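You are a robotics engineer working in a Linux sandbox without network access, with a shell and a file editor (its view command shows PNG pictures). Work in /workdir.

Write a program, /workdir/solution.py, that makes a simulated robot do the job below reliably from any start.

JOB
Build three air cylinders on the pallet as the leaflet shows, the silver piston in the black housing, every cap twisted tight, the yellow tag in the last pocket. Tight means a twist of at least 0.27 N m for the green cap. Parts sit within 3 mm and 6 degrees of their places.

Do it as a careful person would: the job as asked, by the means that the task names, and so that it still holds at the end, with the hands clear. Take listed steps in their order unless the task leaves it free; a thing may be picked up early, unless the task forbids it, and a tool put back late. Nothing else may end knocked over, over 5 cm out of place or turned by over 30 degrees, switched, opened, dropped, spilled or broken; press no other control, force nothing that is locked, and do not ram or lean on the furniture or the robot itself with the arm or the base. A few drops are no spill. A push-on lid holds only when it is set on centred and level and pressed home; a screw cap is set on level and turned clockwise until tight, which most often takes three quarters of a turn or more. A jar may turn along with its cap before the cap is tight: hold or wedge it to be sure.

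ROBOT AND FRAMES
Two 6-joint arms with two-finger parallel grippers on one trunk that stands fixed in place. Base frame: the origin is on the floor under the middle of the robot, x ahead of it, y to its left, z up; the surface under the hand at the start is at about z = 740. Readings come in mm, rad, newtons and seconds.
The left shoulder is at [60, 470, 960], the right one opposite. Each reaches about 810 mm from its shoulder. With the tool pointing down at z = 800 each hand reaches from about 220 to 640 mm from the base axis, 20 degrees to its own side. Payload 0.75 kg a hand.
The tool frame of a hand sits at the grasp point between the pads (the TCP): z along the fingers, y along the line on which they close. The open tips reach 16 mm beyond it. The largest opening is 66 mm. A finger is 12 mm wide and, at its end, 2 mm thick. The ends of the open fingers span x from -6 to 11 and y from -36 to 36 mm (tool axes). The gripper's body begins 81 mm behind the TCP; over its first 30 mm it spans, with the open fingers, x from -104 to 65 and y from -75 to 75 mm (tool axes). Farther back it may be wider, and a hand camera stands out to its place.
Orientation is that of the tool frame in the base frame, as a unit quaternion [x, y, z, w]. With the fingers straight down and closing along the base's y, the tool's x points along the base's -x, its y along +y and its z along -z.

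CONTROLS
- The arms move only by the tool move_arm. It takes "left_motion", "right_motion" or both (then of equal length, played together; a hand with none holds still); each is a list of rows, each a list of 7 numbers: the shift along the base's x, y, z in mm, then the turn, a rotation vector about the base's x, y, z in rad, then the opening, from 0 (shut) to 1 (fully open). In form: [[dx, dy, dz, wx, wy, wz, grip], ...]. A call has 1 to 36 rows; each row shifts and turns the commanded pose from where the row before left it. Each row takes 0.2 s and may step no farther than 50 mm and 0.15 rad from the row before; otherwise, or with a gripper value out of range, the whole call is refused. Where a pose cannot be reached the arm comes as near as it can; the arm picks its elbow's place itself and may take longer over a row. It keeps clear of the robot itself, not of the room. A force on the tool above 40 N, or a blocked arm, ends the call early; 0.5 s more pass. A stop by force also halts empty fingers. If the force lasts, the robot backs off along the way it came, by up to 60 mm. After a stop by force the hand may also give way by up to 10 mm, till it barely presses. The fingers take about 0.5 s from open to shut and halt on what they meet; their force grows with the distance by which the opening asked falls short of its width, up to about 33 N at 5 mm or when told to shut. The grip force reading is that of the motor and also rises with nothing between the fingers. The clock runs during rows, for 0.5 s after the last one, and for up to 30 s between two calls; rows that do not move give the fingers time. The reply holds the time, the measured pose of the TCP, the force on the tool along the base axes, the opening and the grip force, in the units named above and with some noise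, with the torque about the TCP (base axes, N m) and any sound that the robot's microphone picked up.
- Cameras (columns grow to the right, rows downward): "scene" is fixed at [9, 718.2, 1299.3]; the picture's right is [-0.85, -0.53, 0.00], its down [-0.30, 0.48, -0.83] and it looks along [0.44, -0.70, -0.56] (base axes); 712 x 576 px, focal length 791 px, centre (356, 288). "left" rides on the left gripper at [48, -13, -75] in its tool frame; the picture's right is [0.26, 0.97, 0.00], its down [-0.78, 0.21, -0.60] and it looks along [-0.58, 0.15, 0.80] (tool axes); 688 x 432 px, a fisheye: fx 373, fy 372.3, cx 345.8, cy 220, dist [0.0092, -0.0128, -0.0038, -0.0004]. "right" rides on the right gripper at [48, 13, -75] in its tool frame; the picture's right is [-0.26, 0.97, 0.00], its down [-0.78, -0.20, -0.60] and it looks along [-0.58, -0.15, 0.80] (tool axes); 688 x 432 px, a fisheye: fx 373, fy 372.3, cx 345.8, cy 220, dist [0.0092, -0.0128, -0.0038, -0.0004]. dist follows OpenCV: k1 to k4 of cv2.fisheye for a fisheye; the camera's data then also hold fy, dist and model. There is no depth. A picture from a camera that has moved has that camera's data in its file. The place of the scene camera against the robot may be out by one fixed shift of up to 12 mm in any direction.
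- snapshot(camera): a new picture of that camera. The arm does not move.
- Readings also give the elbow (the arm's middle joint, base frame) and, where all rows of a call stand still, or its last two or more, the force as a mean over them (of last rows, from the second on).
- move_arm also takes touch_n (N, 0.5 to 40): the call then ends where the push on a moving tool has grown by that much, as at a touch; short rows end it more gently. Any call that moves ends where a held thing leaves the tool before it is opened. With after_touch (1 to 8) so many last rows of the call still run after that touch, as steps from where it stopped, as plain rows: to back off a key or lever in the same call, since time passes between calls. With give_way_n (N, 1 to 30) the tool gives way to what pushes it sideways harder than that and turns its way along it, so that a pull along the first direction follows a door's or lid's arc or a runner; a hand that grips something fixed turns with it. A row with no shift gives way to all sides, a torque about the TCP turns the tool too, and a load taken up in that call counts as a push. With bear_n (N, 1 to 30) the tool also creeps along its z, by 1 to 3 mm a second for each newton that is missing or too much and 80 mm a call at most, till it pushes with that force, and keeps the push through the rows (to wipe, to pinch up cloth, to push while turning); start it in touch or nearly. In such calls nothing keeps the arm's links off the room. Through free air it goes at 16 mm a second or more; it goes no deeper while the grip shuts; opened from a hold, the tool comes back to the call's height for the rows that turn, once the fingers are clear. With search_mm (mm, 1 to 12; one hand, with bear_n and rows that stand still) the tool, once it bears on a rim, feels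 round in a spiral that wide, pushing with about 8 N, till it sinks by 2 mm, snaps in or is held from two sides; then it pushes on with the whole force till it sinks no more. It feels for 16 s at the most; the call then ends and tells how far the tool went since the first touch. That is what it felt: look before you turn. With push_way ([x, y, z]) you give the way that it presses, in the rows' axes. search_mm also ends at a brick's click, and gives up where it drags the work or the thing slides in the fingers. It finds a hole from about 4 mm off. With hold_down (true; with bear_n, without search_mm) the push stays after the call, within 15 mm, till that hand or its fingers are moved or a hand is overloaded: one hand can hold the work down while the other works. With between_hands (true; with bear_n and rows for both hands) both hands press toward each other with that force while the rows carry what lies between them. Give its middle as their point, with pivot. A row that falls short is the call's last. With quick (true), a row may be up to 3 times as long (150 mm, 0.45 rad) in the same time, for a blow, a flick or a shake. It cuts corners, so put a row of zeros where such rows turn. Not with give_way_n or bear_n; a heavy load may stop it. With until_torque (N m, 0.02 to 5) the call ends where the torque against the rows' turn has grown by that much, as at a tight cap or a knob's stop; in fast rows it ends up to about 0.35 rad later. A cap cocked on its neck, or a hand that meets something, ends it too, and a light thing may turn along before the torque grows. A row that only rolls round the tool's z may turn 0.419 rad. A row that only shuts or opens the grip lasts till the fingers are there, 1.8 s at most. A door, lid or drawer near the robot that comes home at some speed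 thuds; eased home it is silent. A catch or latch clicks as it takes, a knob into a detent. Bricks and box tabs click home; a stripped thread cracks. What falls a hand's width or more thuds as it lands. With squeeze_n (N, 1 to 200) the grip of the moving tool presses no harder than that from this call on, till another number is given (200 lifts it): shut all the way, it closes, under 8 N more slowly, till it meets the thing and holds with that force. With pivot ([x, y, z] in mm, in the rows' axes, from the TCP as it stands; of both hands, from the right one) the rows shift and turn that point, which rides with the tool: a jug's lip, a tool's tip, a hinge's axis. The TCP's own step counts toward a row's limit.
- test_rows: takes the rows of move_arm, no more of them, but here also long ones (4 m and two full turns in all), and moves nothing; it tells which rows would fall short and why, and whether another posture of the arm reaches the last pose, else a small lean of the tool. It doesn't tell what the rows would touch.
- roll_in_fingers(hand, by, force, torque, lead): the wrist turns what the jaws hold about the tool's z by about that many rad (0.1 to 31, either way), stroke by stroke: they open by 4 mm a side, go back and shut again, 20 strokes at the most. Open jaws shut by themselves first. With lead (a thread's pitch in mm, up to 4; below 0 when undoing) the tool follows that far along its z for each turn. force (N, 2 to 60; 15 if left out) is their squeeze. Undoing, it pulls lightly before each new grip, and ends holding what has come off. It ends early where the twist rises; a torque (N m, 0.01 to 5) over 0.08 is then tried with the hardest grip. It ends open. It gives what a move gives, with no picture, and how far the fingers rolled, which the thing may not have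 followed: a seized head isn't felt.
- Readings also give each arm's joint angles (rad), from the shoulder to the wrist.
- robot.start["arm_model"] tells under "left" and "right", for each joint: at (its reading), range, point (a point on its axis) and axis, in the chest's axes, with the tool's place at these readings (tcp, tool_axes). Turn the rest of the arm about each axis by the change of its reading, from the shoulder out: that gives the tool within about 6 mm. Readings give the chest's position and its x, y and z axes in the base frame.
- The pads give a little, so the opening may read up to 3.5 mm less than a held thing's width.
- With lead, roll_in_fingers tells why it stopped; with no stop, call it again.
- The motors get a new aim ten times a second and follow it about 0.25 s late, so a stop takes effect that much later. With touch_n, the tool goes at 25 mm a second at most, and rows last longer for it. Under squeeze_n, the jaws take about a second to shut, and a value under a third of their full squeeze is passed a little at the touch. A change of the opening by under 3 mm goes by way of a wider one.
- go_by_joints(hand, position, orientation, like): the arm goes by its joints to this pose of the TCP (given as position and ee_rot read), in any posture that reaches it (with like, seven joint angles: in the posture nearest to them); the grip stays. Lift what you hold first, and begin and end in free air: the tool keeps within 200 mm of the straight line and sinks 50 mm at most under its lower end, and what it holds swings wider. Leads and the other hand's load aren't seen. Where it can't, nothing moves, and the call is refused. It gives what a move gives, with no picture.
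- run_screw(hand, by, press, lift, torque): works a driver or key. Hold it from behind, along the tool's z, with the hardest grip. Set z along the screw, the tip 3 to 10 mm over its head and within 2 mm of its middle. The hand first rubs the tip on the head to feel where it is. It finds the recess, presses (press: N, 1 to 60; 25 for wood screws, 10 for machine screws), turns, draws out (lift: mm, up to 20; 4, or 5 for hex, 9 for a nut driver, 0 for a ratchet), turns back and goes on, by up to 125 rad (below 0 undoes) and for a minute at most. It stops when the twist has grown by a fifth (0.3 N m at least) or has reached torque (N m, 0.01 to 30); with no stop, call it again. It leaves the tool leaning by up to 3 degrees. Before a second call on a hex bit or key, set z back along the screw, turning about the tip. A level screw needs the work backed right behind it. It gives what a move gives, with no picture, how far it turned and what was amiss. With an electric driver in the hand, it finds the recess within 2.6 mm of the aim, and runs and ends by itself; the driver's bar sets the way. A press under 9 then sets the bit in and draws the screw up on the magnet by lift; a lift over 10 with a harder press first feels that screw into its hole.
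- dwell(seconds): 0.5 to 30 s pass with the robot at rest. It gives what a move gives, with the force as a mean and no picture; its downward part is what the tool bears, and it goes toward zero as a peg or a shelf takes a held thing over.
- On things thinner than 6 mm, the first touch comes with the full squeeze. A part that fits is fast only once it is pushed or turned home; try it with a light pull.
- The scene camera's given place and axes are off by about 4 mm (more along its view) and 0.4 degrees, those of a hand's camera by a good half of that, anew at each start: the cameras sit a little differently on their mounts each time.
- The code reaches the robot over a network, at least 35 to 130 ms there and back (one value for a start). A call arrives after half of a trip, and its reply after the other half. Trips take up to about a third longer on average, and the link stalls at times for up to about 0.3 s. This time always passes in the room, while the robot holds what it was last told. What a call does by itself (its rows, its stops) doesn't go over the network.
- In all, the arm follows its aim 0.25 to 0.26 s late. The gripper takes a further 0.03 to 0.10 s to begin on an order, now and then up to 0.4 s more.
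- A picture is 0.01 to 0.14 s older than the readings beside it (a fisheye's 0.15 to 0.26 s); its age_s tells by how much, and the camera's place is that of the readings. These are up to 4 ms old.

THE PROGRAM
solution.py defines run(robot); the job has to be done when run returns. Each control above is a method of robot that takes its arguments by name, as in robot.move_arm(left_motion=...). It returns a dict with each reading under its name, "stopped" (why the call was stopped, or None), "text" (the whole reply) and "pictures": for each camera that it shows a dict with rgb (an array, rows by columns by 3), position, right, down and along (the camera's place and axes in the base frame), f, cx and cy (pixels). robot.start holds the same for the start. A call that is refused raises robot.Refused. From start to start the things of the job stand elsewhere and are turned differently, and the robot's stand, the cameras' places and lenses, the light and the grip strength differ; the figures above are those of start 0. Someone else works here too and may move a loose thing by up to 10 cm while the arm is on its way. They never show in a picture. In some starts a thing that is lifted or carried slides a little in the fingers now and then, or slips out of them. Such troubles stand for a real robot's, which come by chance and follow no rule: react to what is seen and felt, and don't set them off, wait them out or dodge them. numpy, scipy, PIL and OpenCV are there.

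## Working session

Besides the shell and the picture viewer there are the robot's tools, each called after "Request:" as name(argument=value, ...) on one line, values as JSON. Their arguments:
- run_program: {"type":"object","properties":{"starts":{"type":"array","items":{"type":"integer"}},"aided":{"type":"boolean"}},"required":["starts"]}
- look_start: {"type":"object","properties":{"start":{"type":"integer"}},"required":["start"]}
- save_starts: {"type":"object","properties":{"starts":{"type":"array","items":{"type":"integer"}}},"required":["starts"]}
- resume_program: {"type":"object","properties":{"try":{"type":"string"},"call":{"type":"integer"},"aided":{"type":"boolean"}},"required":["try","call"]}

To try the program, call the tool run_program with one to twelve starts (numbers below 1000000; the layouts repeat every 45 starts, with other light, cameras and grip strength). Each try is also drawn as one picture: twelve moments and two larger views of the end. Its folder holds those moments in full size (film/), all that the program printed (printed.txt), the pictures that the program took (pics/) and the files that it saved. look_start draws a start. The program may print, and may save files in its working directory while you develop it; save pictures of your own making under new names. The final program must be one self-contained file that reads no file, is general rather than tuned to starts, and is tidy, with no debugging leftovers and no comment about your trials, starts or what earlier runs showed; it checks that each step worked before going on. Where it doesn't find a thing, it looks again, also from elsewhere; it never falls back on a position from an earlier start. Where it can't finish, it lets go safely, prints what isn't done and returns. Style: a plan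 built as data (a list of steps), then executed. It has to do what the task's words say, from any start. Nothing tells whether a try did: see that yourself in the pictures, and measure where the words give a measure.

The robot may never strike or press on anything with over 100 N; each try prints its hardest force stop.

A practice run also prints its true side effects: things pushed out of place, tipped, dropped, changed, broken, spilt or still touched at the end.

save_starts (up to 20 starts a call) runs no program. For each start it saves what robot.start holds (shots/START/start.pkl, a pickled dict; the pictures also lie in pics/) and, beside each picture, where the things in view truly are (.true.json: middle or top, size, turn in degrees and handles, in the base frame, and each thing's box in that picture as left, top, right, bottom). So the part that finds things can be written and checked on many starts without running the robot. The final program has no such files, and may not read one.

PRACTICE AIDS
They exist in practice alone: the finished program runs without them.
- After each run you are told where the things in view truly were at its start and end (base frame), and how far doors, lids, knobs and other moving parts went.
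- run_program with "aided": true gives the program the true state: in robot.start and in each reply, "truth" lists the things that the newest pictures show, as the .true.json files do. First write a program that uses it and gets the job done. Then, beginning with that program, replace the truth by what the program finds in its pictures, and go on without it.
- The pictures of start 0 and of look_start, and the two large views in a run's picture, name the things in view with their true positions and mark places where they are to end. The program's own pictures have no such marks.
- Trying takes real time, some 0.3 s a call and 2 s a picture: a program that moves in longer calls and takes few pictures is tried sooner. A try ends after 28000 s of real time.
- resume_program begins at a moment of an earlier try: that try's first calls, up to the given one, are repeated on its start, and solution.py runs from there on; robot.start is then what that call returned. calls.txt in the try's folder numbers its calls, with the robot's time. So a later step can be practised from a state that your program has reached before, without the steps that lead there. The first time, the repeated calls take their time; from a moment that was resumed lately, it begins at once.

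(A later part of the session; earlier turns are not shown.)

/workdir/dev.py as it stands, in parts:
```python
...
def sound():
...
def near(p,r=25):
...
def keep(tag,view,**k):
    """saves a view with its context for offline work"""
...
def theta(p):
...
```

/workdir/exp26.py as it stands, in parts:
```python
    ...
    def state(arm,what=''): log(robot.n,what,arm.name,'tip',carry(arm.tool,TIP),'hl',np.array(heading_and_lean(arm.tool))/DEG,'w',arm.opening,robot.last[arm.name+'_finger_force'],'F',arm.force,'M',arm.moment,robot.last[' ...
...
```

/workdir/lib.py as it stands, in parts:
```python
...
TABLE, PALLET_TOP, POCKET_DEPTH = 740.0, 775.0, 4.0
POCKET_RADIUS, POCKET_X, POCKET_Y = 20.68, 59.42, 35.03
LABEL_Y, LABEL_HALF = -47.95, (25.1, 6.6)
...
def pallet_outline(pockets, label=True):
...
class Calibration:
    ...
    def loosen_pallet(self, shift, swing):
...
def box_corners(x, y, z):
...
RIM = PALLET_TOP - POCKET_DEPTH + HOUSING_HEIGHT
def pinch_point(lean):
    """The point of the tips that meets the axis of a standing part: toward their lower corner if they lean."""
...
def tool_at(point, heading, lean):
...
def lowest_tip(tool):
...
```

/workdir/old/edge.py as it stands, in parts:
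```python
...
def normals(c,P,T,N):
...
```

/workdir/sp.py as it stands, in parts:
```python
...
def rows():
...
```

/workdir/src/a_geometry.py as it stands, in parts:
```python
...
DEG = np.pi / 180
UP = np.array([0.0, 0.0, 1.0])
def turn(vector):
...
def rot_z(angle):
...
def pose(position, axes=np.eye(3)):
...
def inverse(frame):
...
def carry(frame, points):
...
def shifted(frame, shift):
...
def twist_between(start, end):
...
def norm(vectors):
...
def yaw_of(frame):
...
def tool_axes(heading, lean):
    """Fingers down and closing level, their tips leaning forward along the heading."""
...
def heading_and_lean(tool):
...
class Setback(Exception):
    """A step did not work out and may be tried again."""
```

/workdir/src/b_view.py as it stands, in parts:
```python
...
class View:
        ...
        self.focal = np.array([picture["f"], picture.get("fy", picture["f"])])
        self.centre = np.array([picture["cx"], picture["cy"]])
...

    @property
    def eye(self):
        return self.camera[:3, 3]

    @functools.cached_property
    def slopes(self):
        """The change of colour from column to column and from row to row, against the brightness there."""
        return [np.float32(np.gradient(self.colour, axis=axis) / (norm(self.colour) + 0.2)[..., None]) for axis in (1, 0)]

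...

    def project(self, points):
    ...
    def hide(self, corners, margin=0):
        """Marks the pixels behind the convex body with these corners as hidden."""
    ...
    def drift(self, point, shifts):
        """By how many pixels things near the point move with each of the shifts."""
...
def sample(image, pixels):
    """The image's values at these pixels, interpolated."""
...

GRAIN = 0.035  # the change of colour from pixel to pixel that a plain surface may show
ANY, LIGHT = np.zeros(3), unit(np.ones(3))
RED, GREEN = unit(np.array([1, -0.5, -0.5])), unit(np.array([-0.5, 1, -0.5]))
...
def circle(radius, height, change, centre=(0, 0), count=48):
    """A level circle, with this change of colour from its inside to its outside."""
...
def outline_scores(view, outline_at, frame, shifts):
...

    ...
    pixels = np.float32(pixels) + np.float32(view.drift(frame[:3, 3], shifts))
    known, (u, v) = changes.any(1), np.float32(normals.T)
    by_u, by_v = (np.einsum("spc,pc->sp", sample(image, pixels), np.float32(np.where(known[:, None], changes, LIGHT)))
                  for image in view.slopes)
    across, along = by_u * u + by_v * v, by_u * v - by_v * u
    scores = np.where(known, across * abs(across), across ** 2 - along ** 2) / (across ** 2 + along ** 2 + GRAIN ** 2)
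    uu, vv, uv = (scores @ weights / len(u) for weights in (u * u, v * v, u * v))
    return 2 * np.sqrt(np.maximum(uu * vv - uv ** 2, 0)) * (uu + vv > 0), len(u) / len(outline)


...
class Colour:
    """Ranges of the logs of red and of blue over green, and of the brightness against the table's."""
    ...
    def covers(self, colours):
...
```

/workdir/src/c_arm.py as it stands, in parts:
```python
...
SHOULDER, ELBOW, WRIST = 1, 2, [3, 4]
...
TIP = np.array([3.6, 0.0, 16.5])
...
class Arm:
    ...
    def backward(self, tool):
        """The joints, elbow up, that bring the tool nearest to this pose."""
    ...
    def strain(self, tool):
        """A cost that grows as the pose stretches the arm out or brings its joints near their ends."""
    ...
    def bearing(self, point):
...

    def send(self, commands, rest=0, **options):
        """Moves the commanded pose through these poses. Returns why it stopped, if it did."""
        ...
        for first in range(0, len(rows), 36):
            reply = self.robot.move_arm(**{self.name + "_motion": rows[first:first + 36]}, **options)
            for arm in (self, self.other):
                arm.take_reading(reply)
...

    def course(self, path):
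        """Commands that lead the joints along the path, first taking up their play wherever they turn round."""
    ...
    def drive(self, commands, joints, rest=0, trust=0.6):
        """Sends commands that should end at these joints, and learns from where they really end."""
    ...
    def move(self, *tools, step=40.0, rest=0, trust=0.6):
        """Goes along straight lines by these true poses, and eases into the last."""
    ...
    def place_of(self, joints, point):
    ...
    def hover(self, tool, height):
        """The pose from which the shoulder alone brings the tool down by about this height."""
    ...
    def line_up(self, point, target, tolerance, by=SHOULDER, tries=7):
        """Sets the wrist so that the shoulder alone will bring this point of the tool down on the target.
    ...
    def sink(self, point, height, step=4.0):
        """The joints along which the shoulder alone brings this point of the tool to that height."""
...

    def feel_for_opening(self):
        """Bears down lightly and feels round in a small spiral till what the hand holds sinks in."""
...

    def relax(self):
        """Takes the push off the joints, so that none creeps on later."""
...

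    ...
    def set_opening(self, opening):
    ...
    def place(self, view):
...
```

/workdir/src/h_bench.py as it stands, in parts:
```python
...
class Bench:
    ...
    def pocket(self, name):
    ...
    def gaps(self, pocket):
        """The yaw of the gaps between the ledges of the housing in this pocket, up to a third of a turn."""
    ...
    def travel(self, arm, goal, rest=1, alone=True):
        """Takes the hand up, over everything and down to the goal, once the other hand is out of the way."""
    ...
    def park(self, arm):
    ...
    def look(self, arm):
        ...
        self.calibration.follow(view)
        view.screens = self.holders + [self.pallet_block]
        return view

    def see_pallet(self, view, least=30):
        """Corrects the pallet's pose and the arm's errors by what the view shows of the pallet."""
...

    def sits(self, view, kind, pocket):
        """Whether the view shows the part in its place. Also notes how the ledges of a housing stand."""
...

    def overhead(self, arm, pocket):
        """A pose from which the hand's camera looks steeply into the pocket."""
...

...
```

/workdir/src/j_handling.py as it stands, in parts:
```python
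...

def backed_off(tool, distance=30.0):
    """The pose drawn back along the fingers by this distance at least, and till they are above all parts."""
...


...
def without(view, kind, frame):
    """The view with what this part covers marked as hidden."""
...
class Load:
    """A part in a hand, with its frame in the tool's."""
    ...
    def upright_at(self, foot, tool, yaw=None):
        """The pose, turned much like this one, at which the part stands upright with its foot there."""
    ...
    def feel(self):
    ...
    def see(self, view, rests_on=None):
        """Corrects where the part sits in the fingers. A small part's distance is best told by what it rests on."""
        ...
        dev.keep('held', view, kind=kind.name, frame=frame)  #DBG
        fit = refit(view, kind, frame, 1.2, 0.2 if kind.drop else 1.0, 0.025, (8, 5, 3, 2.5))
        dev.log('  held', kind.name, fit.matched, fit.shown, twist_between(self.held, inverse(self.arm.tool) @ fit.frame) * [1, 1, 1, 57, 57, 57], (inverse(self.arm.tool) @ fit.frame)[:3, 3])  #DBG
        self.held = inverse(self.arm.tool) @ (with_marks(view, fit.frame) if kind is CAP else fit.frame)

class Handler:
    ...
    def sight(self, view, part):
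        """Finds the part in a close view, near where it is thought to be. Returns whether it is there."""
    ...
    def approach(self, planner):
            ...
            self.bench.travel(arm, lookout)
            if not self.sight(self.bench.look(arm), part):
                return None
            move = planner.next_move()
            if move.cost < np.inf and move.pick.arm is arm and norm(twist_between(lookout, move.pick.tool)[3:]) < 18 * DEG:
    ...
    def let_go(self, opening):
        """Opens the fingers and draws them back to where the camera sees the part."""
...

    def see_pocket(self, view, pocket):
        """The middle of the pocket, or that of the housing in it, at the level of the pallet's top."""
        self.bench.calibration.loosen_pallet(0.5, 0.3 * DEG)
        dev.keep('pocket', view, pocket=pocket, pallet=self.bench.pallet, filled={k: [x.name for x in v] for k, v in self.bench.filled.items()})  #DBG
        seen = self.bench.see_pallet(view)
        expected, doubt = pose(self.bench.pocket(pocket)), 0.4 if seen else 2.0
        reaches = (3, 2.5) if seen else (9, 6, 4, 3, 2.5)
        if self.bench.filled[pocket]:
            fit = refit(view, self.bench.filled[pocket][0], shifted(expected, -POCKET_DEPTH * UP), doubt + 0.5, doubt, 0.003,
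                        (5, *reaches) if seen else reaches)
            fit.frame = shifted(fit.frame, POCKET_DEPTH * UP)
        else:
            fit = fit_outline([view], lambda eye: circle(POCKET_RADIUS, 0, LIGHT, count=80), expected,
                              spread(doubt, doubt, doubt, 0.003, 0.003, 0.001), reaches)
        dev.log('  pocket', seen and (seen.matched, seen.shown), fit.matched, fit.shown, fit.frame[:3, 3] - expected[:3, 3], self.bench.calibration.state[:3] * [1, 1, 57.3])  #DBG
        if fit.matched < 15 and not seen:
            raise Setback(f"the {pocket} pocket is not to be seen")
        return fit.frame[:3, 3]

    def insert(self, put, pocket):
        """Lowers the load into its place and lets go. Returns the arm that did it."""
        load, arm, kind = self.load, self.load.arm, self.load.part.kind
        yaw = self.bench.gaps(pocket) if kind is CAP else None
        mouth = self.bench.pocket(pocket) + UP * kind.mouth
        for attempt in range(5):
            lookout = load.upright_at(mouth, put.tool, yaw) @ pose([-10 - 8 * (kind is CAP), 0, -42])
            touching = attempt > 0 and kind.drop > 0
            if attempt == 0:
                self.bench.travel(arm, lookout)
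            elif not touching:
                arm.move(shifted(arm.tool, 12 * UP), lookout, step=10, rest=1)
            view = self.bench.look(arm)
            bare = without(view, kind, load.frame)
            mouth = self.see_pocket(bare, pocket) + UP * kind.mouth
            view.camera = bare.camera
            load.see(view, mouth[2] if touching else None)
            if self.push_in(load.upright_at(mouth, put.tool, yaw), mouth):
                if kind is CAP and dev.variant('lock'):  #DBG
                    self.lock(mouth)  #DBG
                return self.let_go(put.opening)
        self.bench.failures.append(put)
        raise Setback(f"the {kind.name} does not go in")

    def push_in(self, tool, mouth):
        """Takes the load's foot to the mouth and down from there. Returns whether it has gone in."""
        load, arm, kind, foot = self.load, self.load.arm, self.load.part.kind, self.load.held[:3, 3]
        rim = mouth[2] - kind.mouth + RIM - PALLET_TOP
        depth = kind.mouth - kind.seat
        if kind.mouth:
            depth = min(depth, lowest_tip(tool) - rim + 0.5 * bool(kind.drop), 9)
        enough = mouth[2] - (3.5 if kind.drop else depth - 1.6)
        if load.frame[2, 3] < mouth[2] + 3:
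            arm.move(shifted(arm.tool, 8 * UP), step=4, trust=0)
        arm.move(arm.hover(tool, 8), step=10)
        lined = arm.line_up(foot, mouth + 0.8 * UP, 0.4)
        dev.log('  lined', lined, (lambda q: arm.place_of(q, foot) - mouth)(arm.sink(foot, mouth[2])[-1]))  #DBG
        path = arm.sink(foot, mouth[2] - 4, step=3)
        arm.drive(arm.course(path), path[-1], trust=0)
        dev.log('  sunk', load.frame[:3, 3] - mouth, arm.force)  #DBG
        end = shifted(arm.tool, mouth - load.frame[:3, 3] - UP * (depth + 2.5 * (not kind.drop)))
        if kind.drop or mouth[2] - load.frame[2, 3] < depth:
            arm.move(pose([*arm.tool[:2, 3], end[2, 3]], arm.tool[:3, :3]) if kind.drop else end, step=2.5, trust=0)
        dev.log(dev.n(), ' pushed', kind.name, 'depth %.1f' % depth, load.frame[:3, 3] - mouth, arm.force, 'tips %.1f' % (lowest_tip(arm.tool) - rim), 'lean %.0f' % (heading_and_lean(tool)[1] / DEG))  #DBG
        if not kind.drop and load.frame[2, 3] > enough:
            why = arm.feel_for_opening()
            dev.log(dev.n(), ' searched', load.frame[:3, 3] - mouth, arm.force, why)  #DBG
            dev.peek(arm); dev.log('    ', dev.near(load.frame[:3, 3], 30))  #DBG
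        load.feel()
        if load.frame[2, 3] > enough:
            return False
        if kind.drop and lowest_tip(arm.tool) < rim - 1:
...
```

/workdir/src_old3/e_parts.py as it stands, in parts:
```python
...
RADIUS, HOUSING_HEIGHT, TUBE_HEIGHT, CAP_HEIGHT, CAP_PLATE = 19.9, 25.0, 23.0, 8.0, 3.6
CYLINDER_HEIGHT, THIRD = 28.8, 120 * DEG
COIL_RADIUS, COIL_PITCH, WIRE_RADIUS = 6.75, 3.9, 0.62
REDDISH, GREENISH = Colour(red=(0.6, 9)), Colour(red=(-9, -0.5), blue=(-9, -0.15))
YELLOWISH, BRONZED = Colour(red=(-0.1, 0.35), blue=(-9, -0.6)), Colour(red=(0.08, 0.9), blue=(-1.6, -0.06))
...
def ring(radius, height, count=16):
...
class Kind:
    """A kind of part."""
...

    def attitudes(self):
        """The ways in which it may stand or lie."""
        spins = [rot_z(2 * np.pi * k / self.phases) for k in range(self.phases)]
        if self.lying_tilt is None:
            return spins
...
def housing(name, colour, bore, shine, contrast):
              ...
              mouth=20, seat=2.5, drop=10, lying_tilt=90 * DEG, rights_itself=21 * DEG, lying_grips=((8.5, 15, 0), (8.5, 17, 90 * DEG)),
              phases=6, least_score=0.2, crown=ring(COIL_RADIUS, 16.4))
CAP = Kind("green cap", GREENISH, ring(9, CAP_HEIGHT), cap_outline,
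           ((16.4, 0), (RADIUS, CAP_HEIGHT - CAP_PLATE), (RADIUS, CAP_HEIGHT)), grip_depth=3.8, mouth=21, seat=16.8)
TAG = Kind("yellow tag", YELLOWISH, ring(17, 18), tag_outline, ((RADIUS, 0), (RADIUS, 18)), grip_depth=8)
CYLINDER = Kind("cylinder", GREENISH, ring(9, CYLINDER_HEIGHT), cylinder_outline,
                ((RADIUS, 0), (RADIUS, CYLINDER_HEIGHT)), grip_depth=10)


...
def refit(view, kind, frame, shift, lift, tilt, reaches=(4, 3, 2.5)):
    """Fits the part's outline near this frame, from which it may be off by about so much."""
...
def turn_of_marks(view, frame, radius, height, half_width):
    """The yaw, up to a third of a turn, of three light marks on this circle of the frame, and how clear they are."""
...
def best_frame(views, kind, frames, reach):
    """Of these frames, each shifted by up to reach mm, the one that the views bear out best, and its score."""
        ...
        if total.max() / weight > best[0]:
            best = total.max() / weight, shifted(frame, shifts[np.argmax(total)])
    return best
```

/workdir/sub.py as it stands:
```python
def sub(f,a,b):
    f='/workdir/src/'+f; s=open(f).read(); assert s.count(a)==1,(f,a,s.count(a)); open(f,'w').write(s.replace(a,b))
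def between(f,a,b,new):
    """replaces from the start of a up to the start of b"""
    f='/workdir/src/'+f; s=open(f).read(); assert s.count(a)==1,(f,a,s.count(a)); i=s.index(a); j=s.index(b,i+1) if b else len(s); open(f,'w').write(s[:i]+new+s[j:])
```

View /workdir/v/a.png

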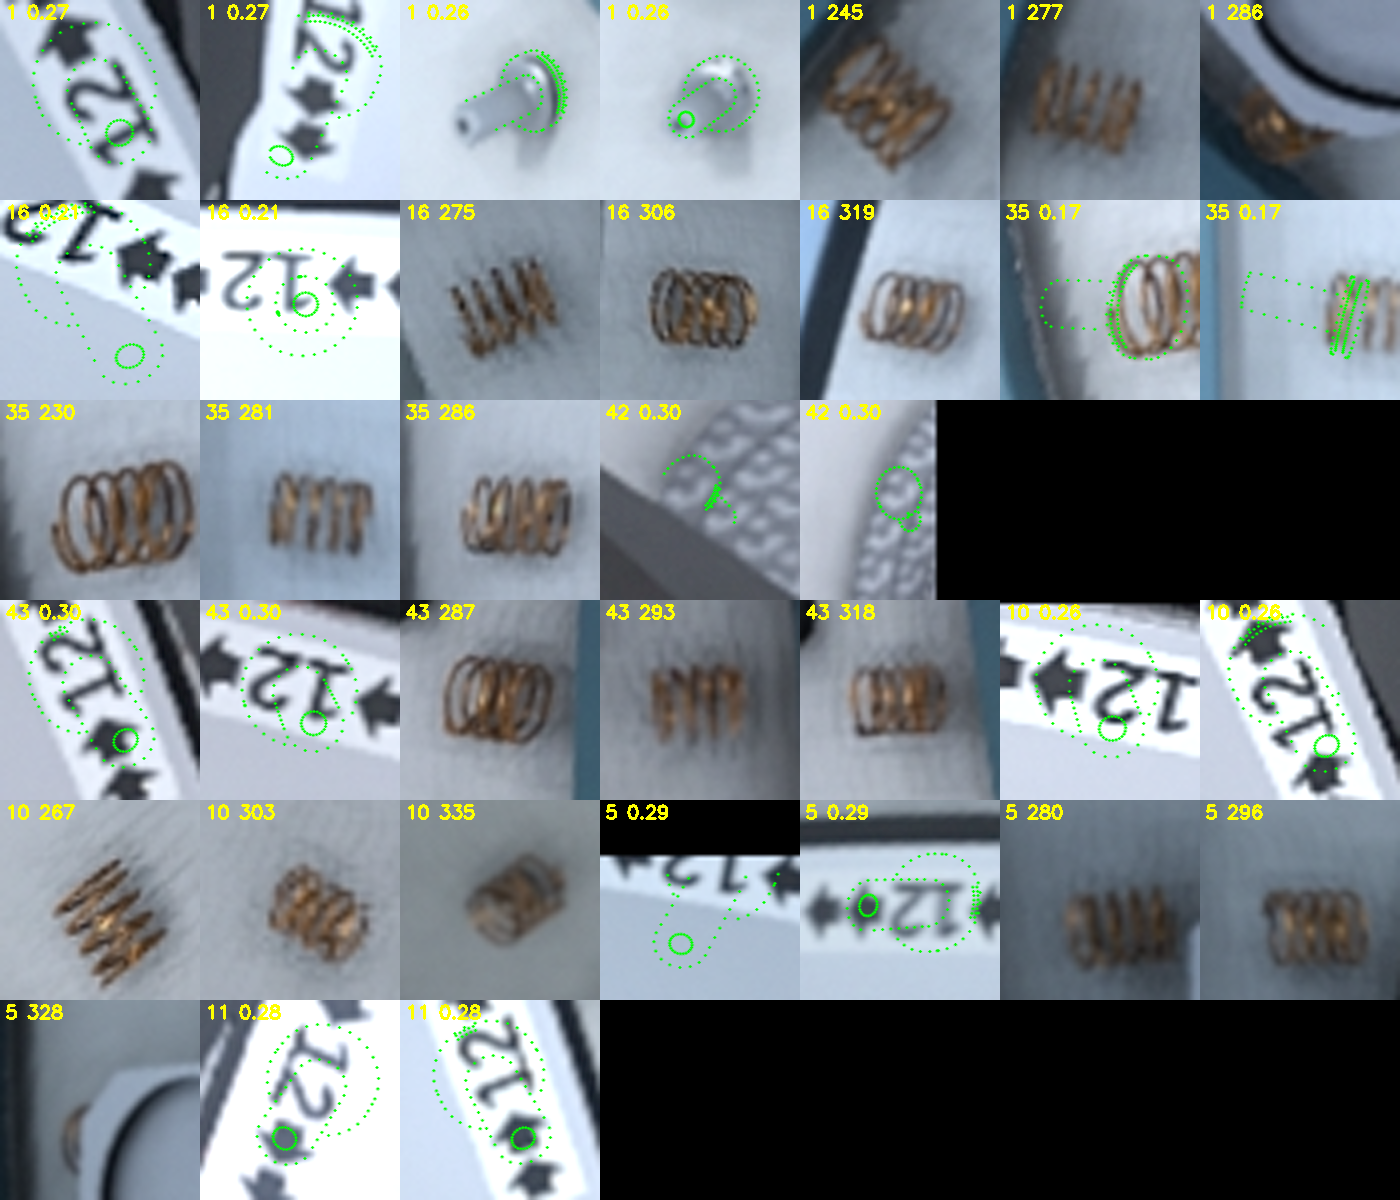

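```bash
cd /workdir && cat > e.py <<'E'
from sub import *
sub('b_view.py','''GRAIN = 0.035  # the change of colour from pixel to pixel that a plain surface may show
''','''GRAIN, TINT_GRAIN = 0.035, 0.01  # the change of light, and of tint, from pixel to pixel on a plain surface
''')
between('b_view.py','''    known, (u, v) =''','''    uu, vv, uv =''','''    known, (u, v) = changes.any(1), np.float32(normals.T)
    changes = np.float32(np.where(known[:, None], changes, LIGHT))
    by_u, by_v = (np.einsum("spc,pc->sp", sample(image, pixels), changes) for image in view.slopes)
    across, along = by_u * u + by_v * v, by_u * v - by_v * u
    grain = np.float32(np.maximum(GRAIN * abs(changes @ LIGHT), TINT_GRAIN))
    scores = np.where(known, across * abs(across), across ** 2 - along ** 2) / (across ** 2 + along ** 2 + grain ** 2)
''')
sub('a_geometry.py','''    """A step did not work out and may be tried again."""
''','''    """A step did not work out and may be tried again."""


def persist(action, tries):
    """Calls the action with the number of the try till it works."""
    for attempt in range(tries):
        try:
            return action(attempt)
        except Setback as reason:
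            dev.log(dev.n(), 'RETRY', reason)  #DBG
            if attempt == tries - 1:
                raise
            print(f"{reason}; trying again")
''')
between('c_arm.py','    def feel_for_opening','    def relax','')
sub('c_arm.py','''            reply = self.robot.move_arm(**{self.name + "_motion": rows[first:first + 36]}, **options)
''','''            reply = self.robot.move_arm(**{self.name + "_motion": rows[first:first + 36]})
''')
sub('c_arm.py','def send(self, commands, rest=0, **options):','def send(self, commands, rest=0):')
sub('e_parts.py','phases=6, least_score=0.2,','phases=6, least_score=0.1,')
sub('e_parts.py','((RADIUS, 0), (RADIUS, 18)), grip_depth=8)','((RADIUS, 0), (RADIUS, 18)), grip_depth=8,\n           least_score=0.25)')
sub('e_parts.py','''((RADIUS, 0), (RADIUS, CYLINDER_HEIGHT)), grip_depth=10)
''','''((RADIUS, 0), (RADIUS, CYLINDER_HEIGHT)), grip_depth=12.5, rights_itself=42 * DEG)
POCKET = Kind("pocket", Colour(), ring(10, 0), lambda eye: circle(POCKET_RADIUS, 0, LIGHT, count=80),
              ((POCKET_RADIUS, 0),), grip_depth=0, seat=0)
''')
sub('e_parts.py','''    def attitudes(self):
        """The ways in which it may stand or lie."""
        spins = [rot_z(2 * np.pi * k / self.phases) for k in range(self.phases)]
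''','''    @property
    def spins(self):
        return [rot_z(2 * np.pi * k / self.phases) for k in range(self.phases)]

    def attitudes(self):
        """The ways in which it may stand or lie."""
        spins = self.spins
''')
sub('e_parts.py','''            best = total.max() / weight, shifted(frame, shifts[np.argmax(total)])
    return best
''','''            best = total.max() / weight, shifted(frame, shifts[np.argmax(total)])
    return best


def locate(view, kind, frame, reach, lift, tilt, heights=(0,)):
    """Seeks the part within reach of this frame, at these heights over it. Returns its score and its fit."""
    frames = [shifted(frame, height * UP) @ pose([0, 0, 0], spin) for height in heights for spin in kind.spins]
    score, found = best_frame([view], kind, frames, reach)
    return score, refit(view, kind, found if score > 0.1 else frame, 1.0, lift, tilt, (6, 4, 3, 2.5))

''')
between('h_bench.py','    def sits(self','    def overhead','''    def see_pocket(self, view, pocket):
        """The middle of the pocket, or that of the housing in it, at the level of the pallet's top."""
        self.calibration.loosen_pallet(0.5, 0.3 * DEG)
        dev.keep('pocket', view, pocket=pocket, pallet=self.pallet, filled={k: [x.name for x in v] for k, v in self.filled.items()})  #DBG
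        seen = self.see_pallet(view)
        kind = (self.filled[pocket] + [POCKET])[0]
        score, fit = locate(view, kind, pose(self.pocket(pocket) + kind.seat * UP), 4 if seen else 12,
                            0.4 if seen else 1.5, 0.003)
        middle = fit.frame[:3, 3] - kind.seat * UP
        dev.log('  pocket', seen and (seen.matched, seen.shown), '%.2f' % score, fit.matched, fit.shown, middle - self.pocket(pocket), self.calibration.state[:3] * [1, 1, 57.3])  #DBG
        if fit.matched < 20 or fit.share < 0.3:
            if seen and kind is POCKET:
                return self.pocket(pocket)
            raise Setback(f"the {pocket} pocket is not to be seen")
        if not seen:
            self.follow_pallet(middle - self.pocket(pocket))
        return middle

    def follow_pallet(self, shift):
        """Takes it that the pallet has been pushed along, if a pocket shows this far from its place."""
        if norm(shift[:2]) > 2:
            self.calibration.state[:2] += shift[:2]
            self.calibration.loosen_pallet(2, 1.5 * DEG)

    def sits(self, view, kind, pocket):
        """Whether the view shows the part in its place; a cap may still stand proud. Also notes the housing's ledges."""
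        bare, outer = copy.copy(view), self.filled[pocket][0] if kind.drop else kind
        bare.hide(self.pocket(pocket) + np.r_[ring(RADIUS, 0), ring(RADIUS, CYLINDER_HEIGHT + PROUD)], 3)
        self.calibration.loosen_pallet(0.5, 0.3 * DEG)
        seen = self.see_pallet(bare)
        view.camera = bare.camera
        expected = pose(self.pocket(pocket) + outer.seat * UP)
        score, fit = locate(view, outer, expected, 8, 1.5, 0.06 if kind is CAP else 0.03, (0, PROUD))
        off, coloured = twist_between(expected, fit.frame), 1.0
        if kind.drop:
            shifts = np.mgrid[-2.5:2.6:0.5, -2.5:2.6:0.5, 0:1].reshape(3, -1).T
            crown = view.project(carry(fit.frame, kind.crown + UP * (kind.seat - outer.seat)))
            coloured = kind.colour.covers(sample(view.colour, crown + view.drift(fit.frame[:3, 3], shifts))).mean(1).max()
        if outer.height == HOUSING_HEIGHT:
            yaw, clear = turn_of_marks(view, fit.frame, 16.3, HOUSING_HEIGHT, 11)
            self.ledges[pocket] = max(self.ledges[pocket], (clear, yaw - yaw_of(self.pallet)))
        dev.log(dev.n(), ' check', kind.name, seen and (seen.matched, seen.shown), '%.2f' % score, fit.matched, fit.shown, off * [1, 1, 1, 57, 57, 57], '%.2f' % coloured, dev.theta(expected[:3, 3]) if kind in (CAP, CYLINDER) else dev.near(expected[:3, 3], 35))  #DBG
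        dev.keep('check', view, kind=kind.name, outer=outer.name, expected=expected, frame=fit.frame)  #DBG
        aside, higher, tilt = (4, PROUD + 2.5, 11 * DEG) if kind is CAP else (3 if seen else 6, 2.2, 3.5 * DEG)
        return (fit.share > 0.4 and norm(off[:2]) < aside and off[2] < higher and norm(off[3:5]) < tilt
                and coloured > 0.7)

''')
sub('e_parts.py','''CYLINDER_HEIGHT, THIRD = 28.8, 120 * DEG
''','''CYLINDER_HEIGHT, THIRD = 28.8, 120 * DEG
PROUD = 4.0  # how much higher a cap stands on the housing's rim than in its seat
''')
sub('h_bench.py','''            view.screens = self.holders + [self.pallet_block]
        self.loose = [''','''            view.hide(carry(self.pallet, [0, LABEL_Y, 0] + np.outer(1, [*LABEL_HALF, 0]) * box_corners((-1, 1), (-1, 1), (0,))), 3)
            view.screens = self.holders + [self.pallet_block]
        self.loose = [''')
sub('h_bench.py','''[0, LABEL_Y, 0] + np.outer(1, [*LABEL_HALF, 0]) * box_corners((-1, 1), (-1, 1), (0,))), 3)''','''pallet_outline([])[:, 0] * [1.1, 1, 1]), 4)''')
# handling
between('j_handling.py','''        fit = refit(view, kind, frame, 1.2, 0.2 if''','''        self.held = inverse(self.arm.tool) @ (with_marks''','''        score, fit = locate(view, kind, frame, 5, 0.2 if kind.drop else 1.0, 0.025)
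        dev.log('  held', kind.name, '%.2f' % score, fit.matched, fit.shown, twist_between(self.held, inverse(self.arm.tool) @ fit.frame) * [1, 1, 1, 57, 57, 57], (inverse(self.arm.tool) @ fit.frame)[:3, 3])  #DBG
''')
between('j_handling.py','    def see_pocket(self','    def push_in','''    def insert(self, put, pocket):
        """Lowers the load into its place and lets go; where it sticks, tries again round about. Returns the arm."""
        load, arm, kind = self.load, self.load.arm, self.load.part.kind
        yaw = self.bench.gaps(pocket) if kind is CAP else None
        mouth = self.bench.pocket(pocket) + UP * kind.mouth
        for attempt, aside in enumerate(SEARCH):
            lookout = load.upright_at(mouth, put.tool, yaw) @ pose([-10 - 8 * (kind is CAP), 0, -42])
            touching = attempt > 0 and kind.drop > 0
            if attempt == 0:
                self.bench.travel(arm, lookout)
            elif not touching:
                arm.move(shifted(arm.tool, 12 * UP), lookout, step=10, rest=1)
            view = self.bench.look(arm)
            bare = without(view, kind, load.frame)
            mouth = self.bench.see_pocket(bare, pocket) + UP * kind.mouth
            view.camera = bare.camera
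            load.see(view, mouth[2] if touching else None)
            if self.push_in(load.upright_at(mouth + aside, put.tool, yaw), mouth + aside):
                return self.let_go(put.opening)
        self.bench.failures.append(put)
        raise Setback(f"the {kind.name} does not go in")

''')
between('j_handling.py','    def push_in',None,'''    def push_in(self, tool, mouth):
        """Takes the load's foot to the mouth and down from there. Returns whether it has gone in; a cap need not."""
        load, arm, kind, foot = self.load, self.load.arm, self.load.part.kind, self.load.held[:3, 3]
        rim = mouth[2] - kind.mouth + RIM - PALLET_TOP
        depth = min(lowest_tip(tool) - rim + 0.5, 9) if kind.drop else POCKET_DEPTH
        if load.frame[2, 3] < mouth[2] + 3:
            arm.move(shifted(arm.tool, 8 * UP), step=4, trust=0)
        arm.move(arm.hover(tool, 8), step=10)
        lined = arm.line_up(foot, mouth + 0.8 * UP, 0.4)
        dev.log('  lined', lined, (lambda q: arm.place_of(q, foot) - mouth)(arm.sink(foot, mouth[2])[-1]))  #DBG
        path = arm.sink(foot, mouth[2] - (2.5 if kind is CAP else 4), step=3)
        arm.drive(arm.course(path), path[-1], trust=0)
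        dev.log('  sunk', load.frame[:3, 3] - mouth, arm.force)  #DBG
        if kind is CAP:
            return True
        if kind.drop:
            arm.move(shifted(arm.tool, UP * (mouth[2] - depth - load.frame[2, 3])), step=2.5, trust=0)
        elif mouth[2] - load.frame[2, 3] < depth - 0.5:
            arm.move(shifted(arm.tool, mouth - load.frame[:3, 3] - UP * (depth + 2.5)), step=2.5, trust=0)
        dev.log(dev.n(), ' pushed', kind.name, 'depth %.1f' % depth, load.frame[:3, 3] - mouth, arm.force, 'tips %.1f' % (lowest_tip(arm.tool) - rim), 'lean %.0f' % (heading_and_lean(tool)[1] / DEG))  #DBG
        load.feel()
        if mouth[2] - load.frame[2, 3] < (3.5 if kind.drop else 2.4):
            return False
        if kind.drop and lowest_tip(arm.tool) < rim - 1:
            arm.move(shifted(arm.tool, UP * (rim + 1 - lowest_tip(arm.tool))), step=2, trust=0)
        return True
''')
sub('j_handling.py','''def backed_off(tool''','''# Where a part is tried, from the middle of its place as that is seen.
SEARCH = [np.zeros(3)] * 2 + [1.1 * rot_z(k * 144 * DEG)[:, 0] for k in range(5)]


def backed_off(tool''')
sub('j_handling.py','''            if not self.sight(self.bench.look(arm), part):
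                return None''','''            if not self.sight(self.bench.look(arm), part):
                self.bench.failures.append(move.pick)
                return None''')
E
python e.py && cat > src/k_twist.py <<'E'


# ---------------------------------------------------------------------------- tightening a cap

MEETING = np.array([340.0, 50.0, 900.0])  # where one hand holds a cylinder's foot for the other, y to its own side
SIDE_HEADING, SIDE_GRIP, SIDE_GRIP_HEIGHT = 97 * DEG, np.array([TIP[0], 0.0, 11.0]), 6.0
RIM_GRIP_DEPTH, CENTRING_HEIGHT, CARRYING_HEIGHT = 2.5, 20.5, 18.0
TWIST_STEP, TWIST_STEPS = 4 * DEG, 34
# Torques in N m: what the wrist takes to turn a free cap at the most, and how much more tells of the cap's stop.
FREE_TORQUE, STOP_TORQUE, SLIP_TORQUE = 0.18, 0.42, 0.29


class Twister:
    """Tightens the cap of a lifted cylinder: the other hand holds the housing, which would turn along in its pocket."""

    def __init__(self, handler, housing):
        self.handler, self.bench, self.load, self.housing = handler, handler.bench, handler.load, housing
        self.arm, self.helper = self.load.arm, self.load.arm.other
        self.proud = np.clip(self.load.part.frame[2, 3] - self.load.part.level, 0, PROUD)
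        self.hold = self.carrying = None
        self.free_run, self.stops = 0.0, 0

    def present(self):
        """Holds the cylinder out in the middle, with the fingers closing crosswise to the helper's."""
        foot = MEETING * [1, self.arm.side, 1]
        axes = tool_axes(self.arm.side * (SIDE_HEADING - np.pi / 2), heading_and_lean(self.arm.tool)[1])
        self.carrying = self.load.upright_at(foot, pose(foot, axes))
        self.bench.travel(self.arm, self.carrying)
        self.load.see(self.bench.look(self.arm))

    def hold_housing(self, attempt):
        helper, axes = self.helper, tool_axes(self.arm.side * SIDE_HEADING, np.pi / 2)
        frame = shifted(self.load.frame, -self.proud * UP)

        def tool(back):
            return pose(carry(frame, UP * SIDE_GRIP_HEIGHT) - axes @ (SIDE_GRIP + [0, 0, back]), axes)

        self.load.feel()
        helper.set_opening(62)
        if not attempt:
            self.bench.travel(helper, tool(80), rest=0, alone=False)
        for back, doubt, reaches in ((50 + 15 * attempt, 5, (28, 22, 15, 10, 6, 4, 3)), (25, 1.5, (8, 5, 3, 2.5))):
            helper.move(tool(back), step=10, rest=1)
            view = self.bench.look(helper)
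            dev.keep('side', view, kind=self.housing.name, frame=frame)  #DBG
            fit = refit(view, self.housing, frame, doubt, doubt, 0.015, reaches)
            dev.log(dev.n(), ' side', fit.matched, fit.shown, twist_between(frame, fit.frame) * [1, 1, 1, 57, 57, 57])  #DBG
            if fit.share < 0.4:
                raise Setback(f"the {helper.name} hand does not make out the housing")
            frame = fit.frame
        helper.move(tool(0), step=7)
        target = carry(tool(0), SIDE_GRIP)
        helper.line_up(SIDE_GRIP, target, 1.2, by=ELBOW, tries=4)
        helper.relax()
        dev.log(dev.n(), ' side error', carry(helper.tool, SIDE_GRIP) - target, 'proud %.1f' % self.proud)  #DBG
        helper.set_opening(0)
        hold = Load(helper, self.load.part, inverse(helper.tool) @ shifted(self.load.frame, -self.proud * UP),
                    self.load.width)
        hold.feel()
        self.hold = self.handler.load = hold

    def see_cap(self):
        """The frame of a cylinder whose cap is where the hand sees the cap."""
        view = self.bench.look(self.arm)
        dev.keep('cap', view, kind='cylinder', frame=self.hold.frame)  #DBG
        score, fit = locate(view, CYLINDER, self.hold.frame, 8, 1.5, 0.04, (0, PROUD))
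        dev.log(dev.n(), ' cylinder %.2f' % score, fit.matched, fit.shown, twist_between(self.hold.frame, fit.frame) * [1, 1, 1, 57, 57, 57], dev.theta(fit.frame[:3, 3]))  #DBG
        if fit.share < 0.5:
            raise Setback("the cap is not to be seen")
        return fit.frame

    def take_anew(self, axes, target_at, tolerance):
        """Lets go of the cylinder that the helper holds, and pinches it by these axes at a point that goes by its cap."""
        arm, point = self.arm, pinch_point(heading_and_lean(axes)[1])
        arm.relax()
        arm.set_opening(52)
        self.hold.feel()
        above = carry(self.hold.frame, UP * (CYLINDER_HEIGHT + PROUD + 7))
        arm.move(shifted(arm.tool, UP * max(above[2] - lowest_tip(arm.tool), 0)), step=5)
        arm.move(pose(above + 2 * UP - axes @ point, axes), rest=1)
        cap = self.see_cap()
        arm.move(pose(target_at(cap) - axes @ point, axes), step=4)
        for _ in range(4):
            arm.line_up(point, target_at(cap), 0.7 * tolerance, by=ELBOW, tries=5)
            arm.relax()
            cap = self.see_cap()
            dev.log(dev.n(), ' regrip error', carry(arm.tool, point) - target_at(cap))  #DBG
            if (abs(carry(arm.tool, point) - target_at(cap)) < [1.5 * tolerance, 1.5 * tolerance, tolerance]).all():
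                break
        arm.set_opening(0)
        self.load.held = inverse(arm.tool) @ cap
        self.load.held[1, 3] -= carry(inverse(arm.tool), target_at(cap))[1]
        dev.log(dev.n(), ' shut %.1f' % arm.opening)  #DBG
        self.load.feel()

    def along_axis(self, heading):
        return turn(np.cross(UP, self.hold.frame[:3, 2])) @ tool_axes(heading, 0)

    def take_both(self, axes, height):
        """Pinches cap and housing together. They are equally wide, so the flat pads centre one on the other."""
        self.take_anew(axes, lambda cap: np.r_[cap[:2, 3], self.hold.frame[2, 3] + height], 1.5)

    def twist(self, press):
        """Presses on the cap and turns it clockwise. Returns whether it has come to a stop."""
        arm, torques = self.arm, []
        arm.move(shifted(arm.tool, -press * UP), step=2, trust=0)
        for _ in range(TWIST_STEPS):
            arm.send([arm.command @ pose(TIP, rot_z(TWIST_STEP)) @ pose(-TIP)])
            torques.append(-arm.moment @ arm.read[:3, 2])
            self.free_run += TWIST_STEP * (torques[-1] < FREE_TORQUE)
            rise = np.array(torques) - min(np.median(torques[:5]), FREE_TORQUE)
            if rise[-1] > STOP_TORQUE or (len(rise) > 7 and rise[-7:].min() > SLIP_TORQUE):
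                break
        else:
            dev.log(dev.n(), ' TWIST no stop', *['%.0f' % (100 * t) for t in torques])  #DBG
            return False
        dev.log(dev.n(), ' TWIST', *['%.0f' % (100 * t) for t in torques], dev.sound())  #DBG
        return True

    def turn_home(self, attempt):
        """Centres the cap, so that it drops into its seat, and twists it to its stop."""
        side = self.arm.side
        if attempt and not self.stops:
            self.take_both(self.along_axis(side * (SIDE_HEADING - np.pi / 2)), CENTRING_HEIGHT)
        if not self.stops:
            self.take_both(self.along_axis(side * (SIDE_HEADING - np.pi)), CENTRING_HEIGHT)
        depth = RIM_GRIP_DEPTH - 0.4 * self.stops
        self.take_anew(self.along_axis(self.arm.bearing(self.hold.frame[:3, 3]) + 60 * DEG),
                       lambda cap: carry(cap, UP * (CYLINDER_HEIGHT - depth)), 0.8)
        if not self.twist(press=3 + attempt):
            raise Setback("the cap turns but does not take")
        self.stops += 1
        if self.free_run < 28 * DEG and self.stops < 3:
            raise Setback("the fingers may be turning against the housing")

    def hand_back(self):
        if self.hold:
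            persist(lambda attempt: self.take_both(self.carrying[:3, :3], CARRYING_HEIGHT), 4)
            self.handler.load = self.load
        self.helper.relax()
        self.helper.set_opening(62)
        self.helper.move(self.helper.tool @ pose([0, 0, -80]), step=10)
        self.bench.park(self.helper)

    def tighten(self):
        self.present()
        try:
            persist(self.hold_housing, 3)
            persist(self.turn_home, 5)
        finally:
            self.hand_back()
E
./build.sh; cat > t.py <<'E'
from off import *
L,R,V,T=load('035_start2',3)
for arm in(L,R):
    for lean in range(-25,56,10):
        foot=MEETING*[1,arm.side,1]; t=tool_at(foot+18*UP,arm.side*7*DEG,lean*DEG); print(arm.name,lean,'%.1f'%arm.strain(t),arm.backward(t))
    for h in (-83*arm.side, arm.bearing(foot)/DEG+60, arm.bearing(foot)/DEG-76):
        t=tool_at(foot+18*UP,h*DEG,0); print(arm.name,'h',h,'%.1f'%arm.strain(t),arm.backward(t))
E
python t.py
```

```text
left -25 0.9 [0.83 0.78 0.85 0.36 1.76 0.98]
left -15 0.0 [0.89 0.68 0.99 0.22 1.61 1.  ]
left -5 0.0 [0.94 0.6  1.11 0.08 1.47 1.06]
left 5 0.0 [ 1.01  0.53  1.22 -0.08  1.35  1.15]
left 15 0.0 [ 1.08  0.48  1.32 -0.26  1.25  1.27]
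left 25 0.0 [ 1.15  0.45  1.41 -0.45  1.18  1.42]
left 35 0.0 [ 1.21  0.45  1.49 -0.66  1.14  1.6 ]
left 45 0.0 [ 1.28  0.46  1.55 -0.87  1.15  1.78]
left 55 0.0 [ 1.33  0.49  1.6  -1.07  1.19  1.95]
left h -83 0.0 [ 0.99  0.57  1.16 -0.    1.42 -0.46]
left h 3.690067525979785 0.0 [ 0.98  0.56  1.17 -0.    1.41  1.04]
left h -132.30993247402023 0.0 [ 0.99  0.56  1.17 -0.    1.41 -1.32]
right -25 0.9 [0.83 0.78 0.85 0.36 1.76 0.98]
right -15 0.0 [0.89 0.68 0.99 0.22 1.61 1.  ]
right -5 0.0 [0.94 0.6  1.11 0.08 1.47 1.06]
right 5 0.0 [ 1.01  0.53  1.22 -0.08  1.35  1.15]
right 15 0.0 [ 1.08  0.48  1.32 -0.26  1.25  1.27]
right 25 0.0 [ 1.15  0.45  1.41 -0.45  1.18  1.42]
right 35 0.0 [ 1.21  0.45  1.49 -0.66  1.14  1.6 ]
right 45 0.0 [ 1.28  0.46  1.55 -0.87  1.15  1.78]
right 55 0.0 [ 1.33  0.49  1.6  -1.07  1.19  1.95]
right h 83 0.0 [ 0.99  0.57  1.16  0.    1.42 -0.46]
right h 116.30993247402021 0.0 [ 0.99  0.56  1.17  0.    1.41 -1.04]
right h -19.690067525979785 0.0 [0.98 0.56 1.17 0.   1.41 1.32]
```

```bash
cd /workdir; ls; wc -l src/*; cat build.sh
```

```text
__pycache__
build.sh
dev.py
ds.py
e.py
exp.py
exp10.py
exp14.py
exp16.py
exp17.py
exp24.py
exp25.py
exp26.py
exp28.py
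exp34.py
head71.py
lay.py
lg.sh
lib.py
mont.py
off.py
old
pair.py
pair2.py
pair3.py
pair4.py
pair5.py
pics
replay.py
rp.py
runs
shapefit.py
shots
show.py
solution.py
sp.py
src
src_old1
src_old2
src_old3
start0
stiff.py
sub.py
t.py
t2.py
t3.py
t4.py
t5.py
t6.py
t7.py
tickets
top.py
truth.py
v
variants.json
   124 src/a_geometry.py
   247 src/b_view.py
   272 src/c_arm.py
   165 src/d_pallet.py
   234 src/e_parts.py
    53 src/f_room.py
    79 src/g_survey.py
   309 src/h_bench.py
   199 src/i_planner.py
   218 src/j_handling.py
   151 src/k_twist.py
   114 src/l_job.py
  2165 total
#!/bin/bash
# usage: build.sh [extra.py] -> development solution.py = src + extra ; build.sh final -> clean solution.py
cd /workdir
(echo "import sys; sys.path.insert(0,'/workdir'); import dev"; cat src/*.py) > lib.py
if [ "$1" = final ]; then cat src/*.py | grep -v '#DBG' > solution.py; else cat lib.py $1 > solution.py; fi
```

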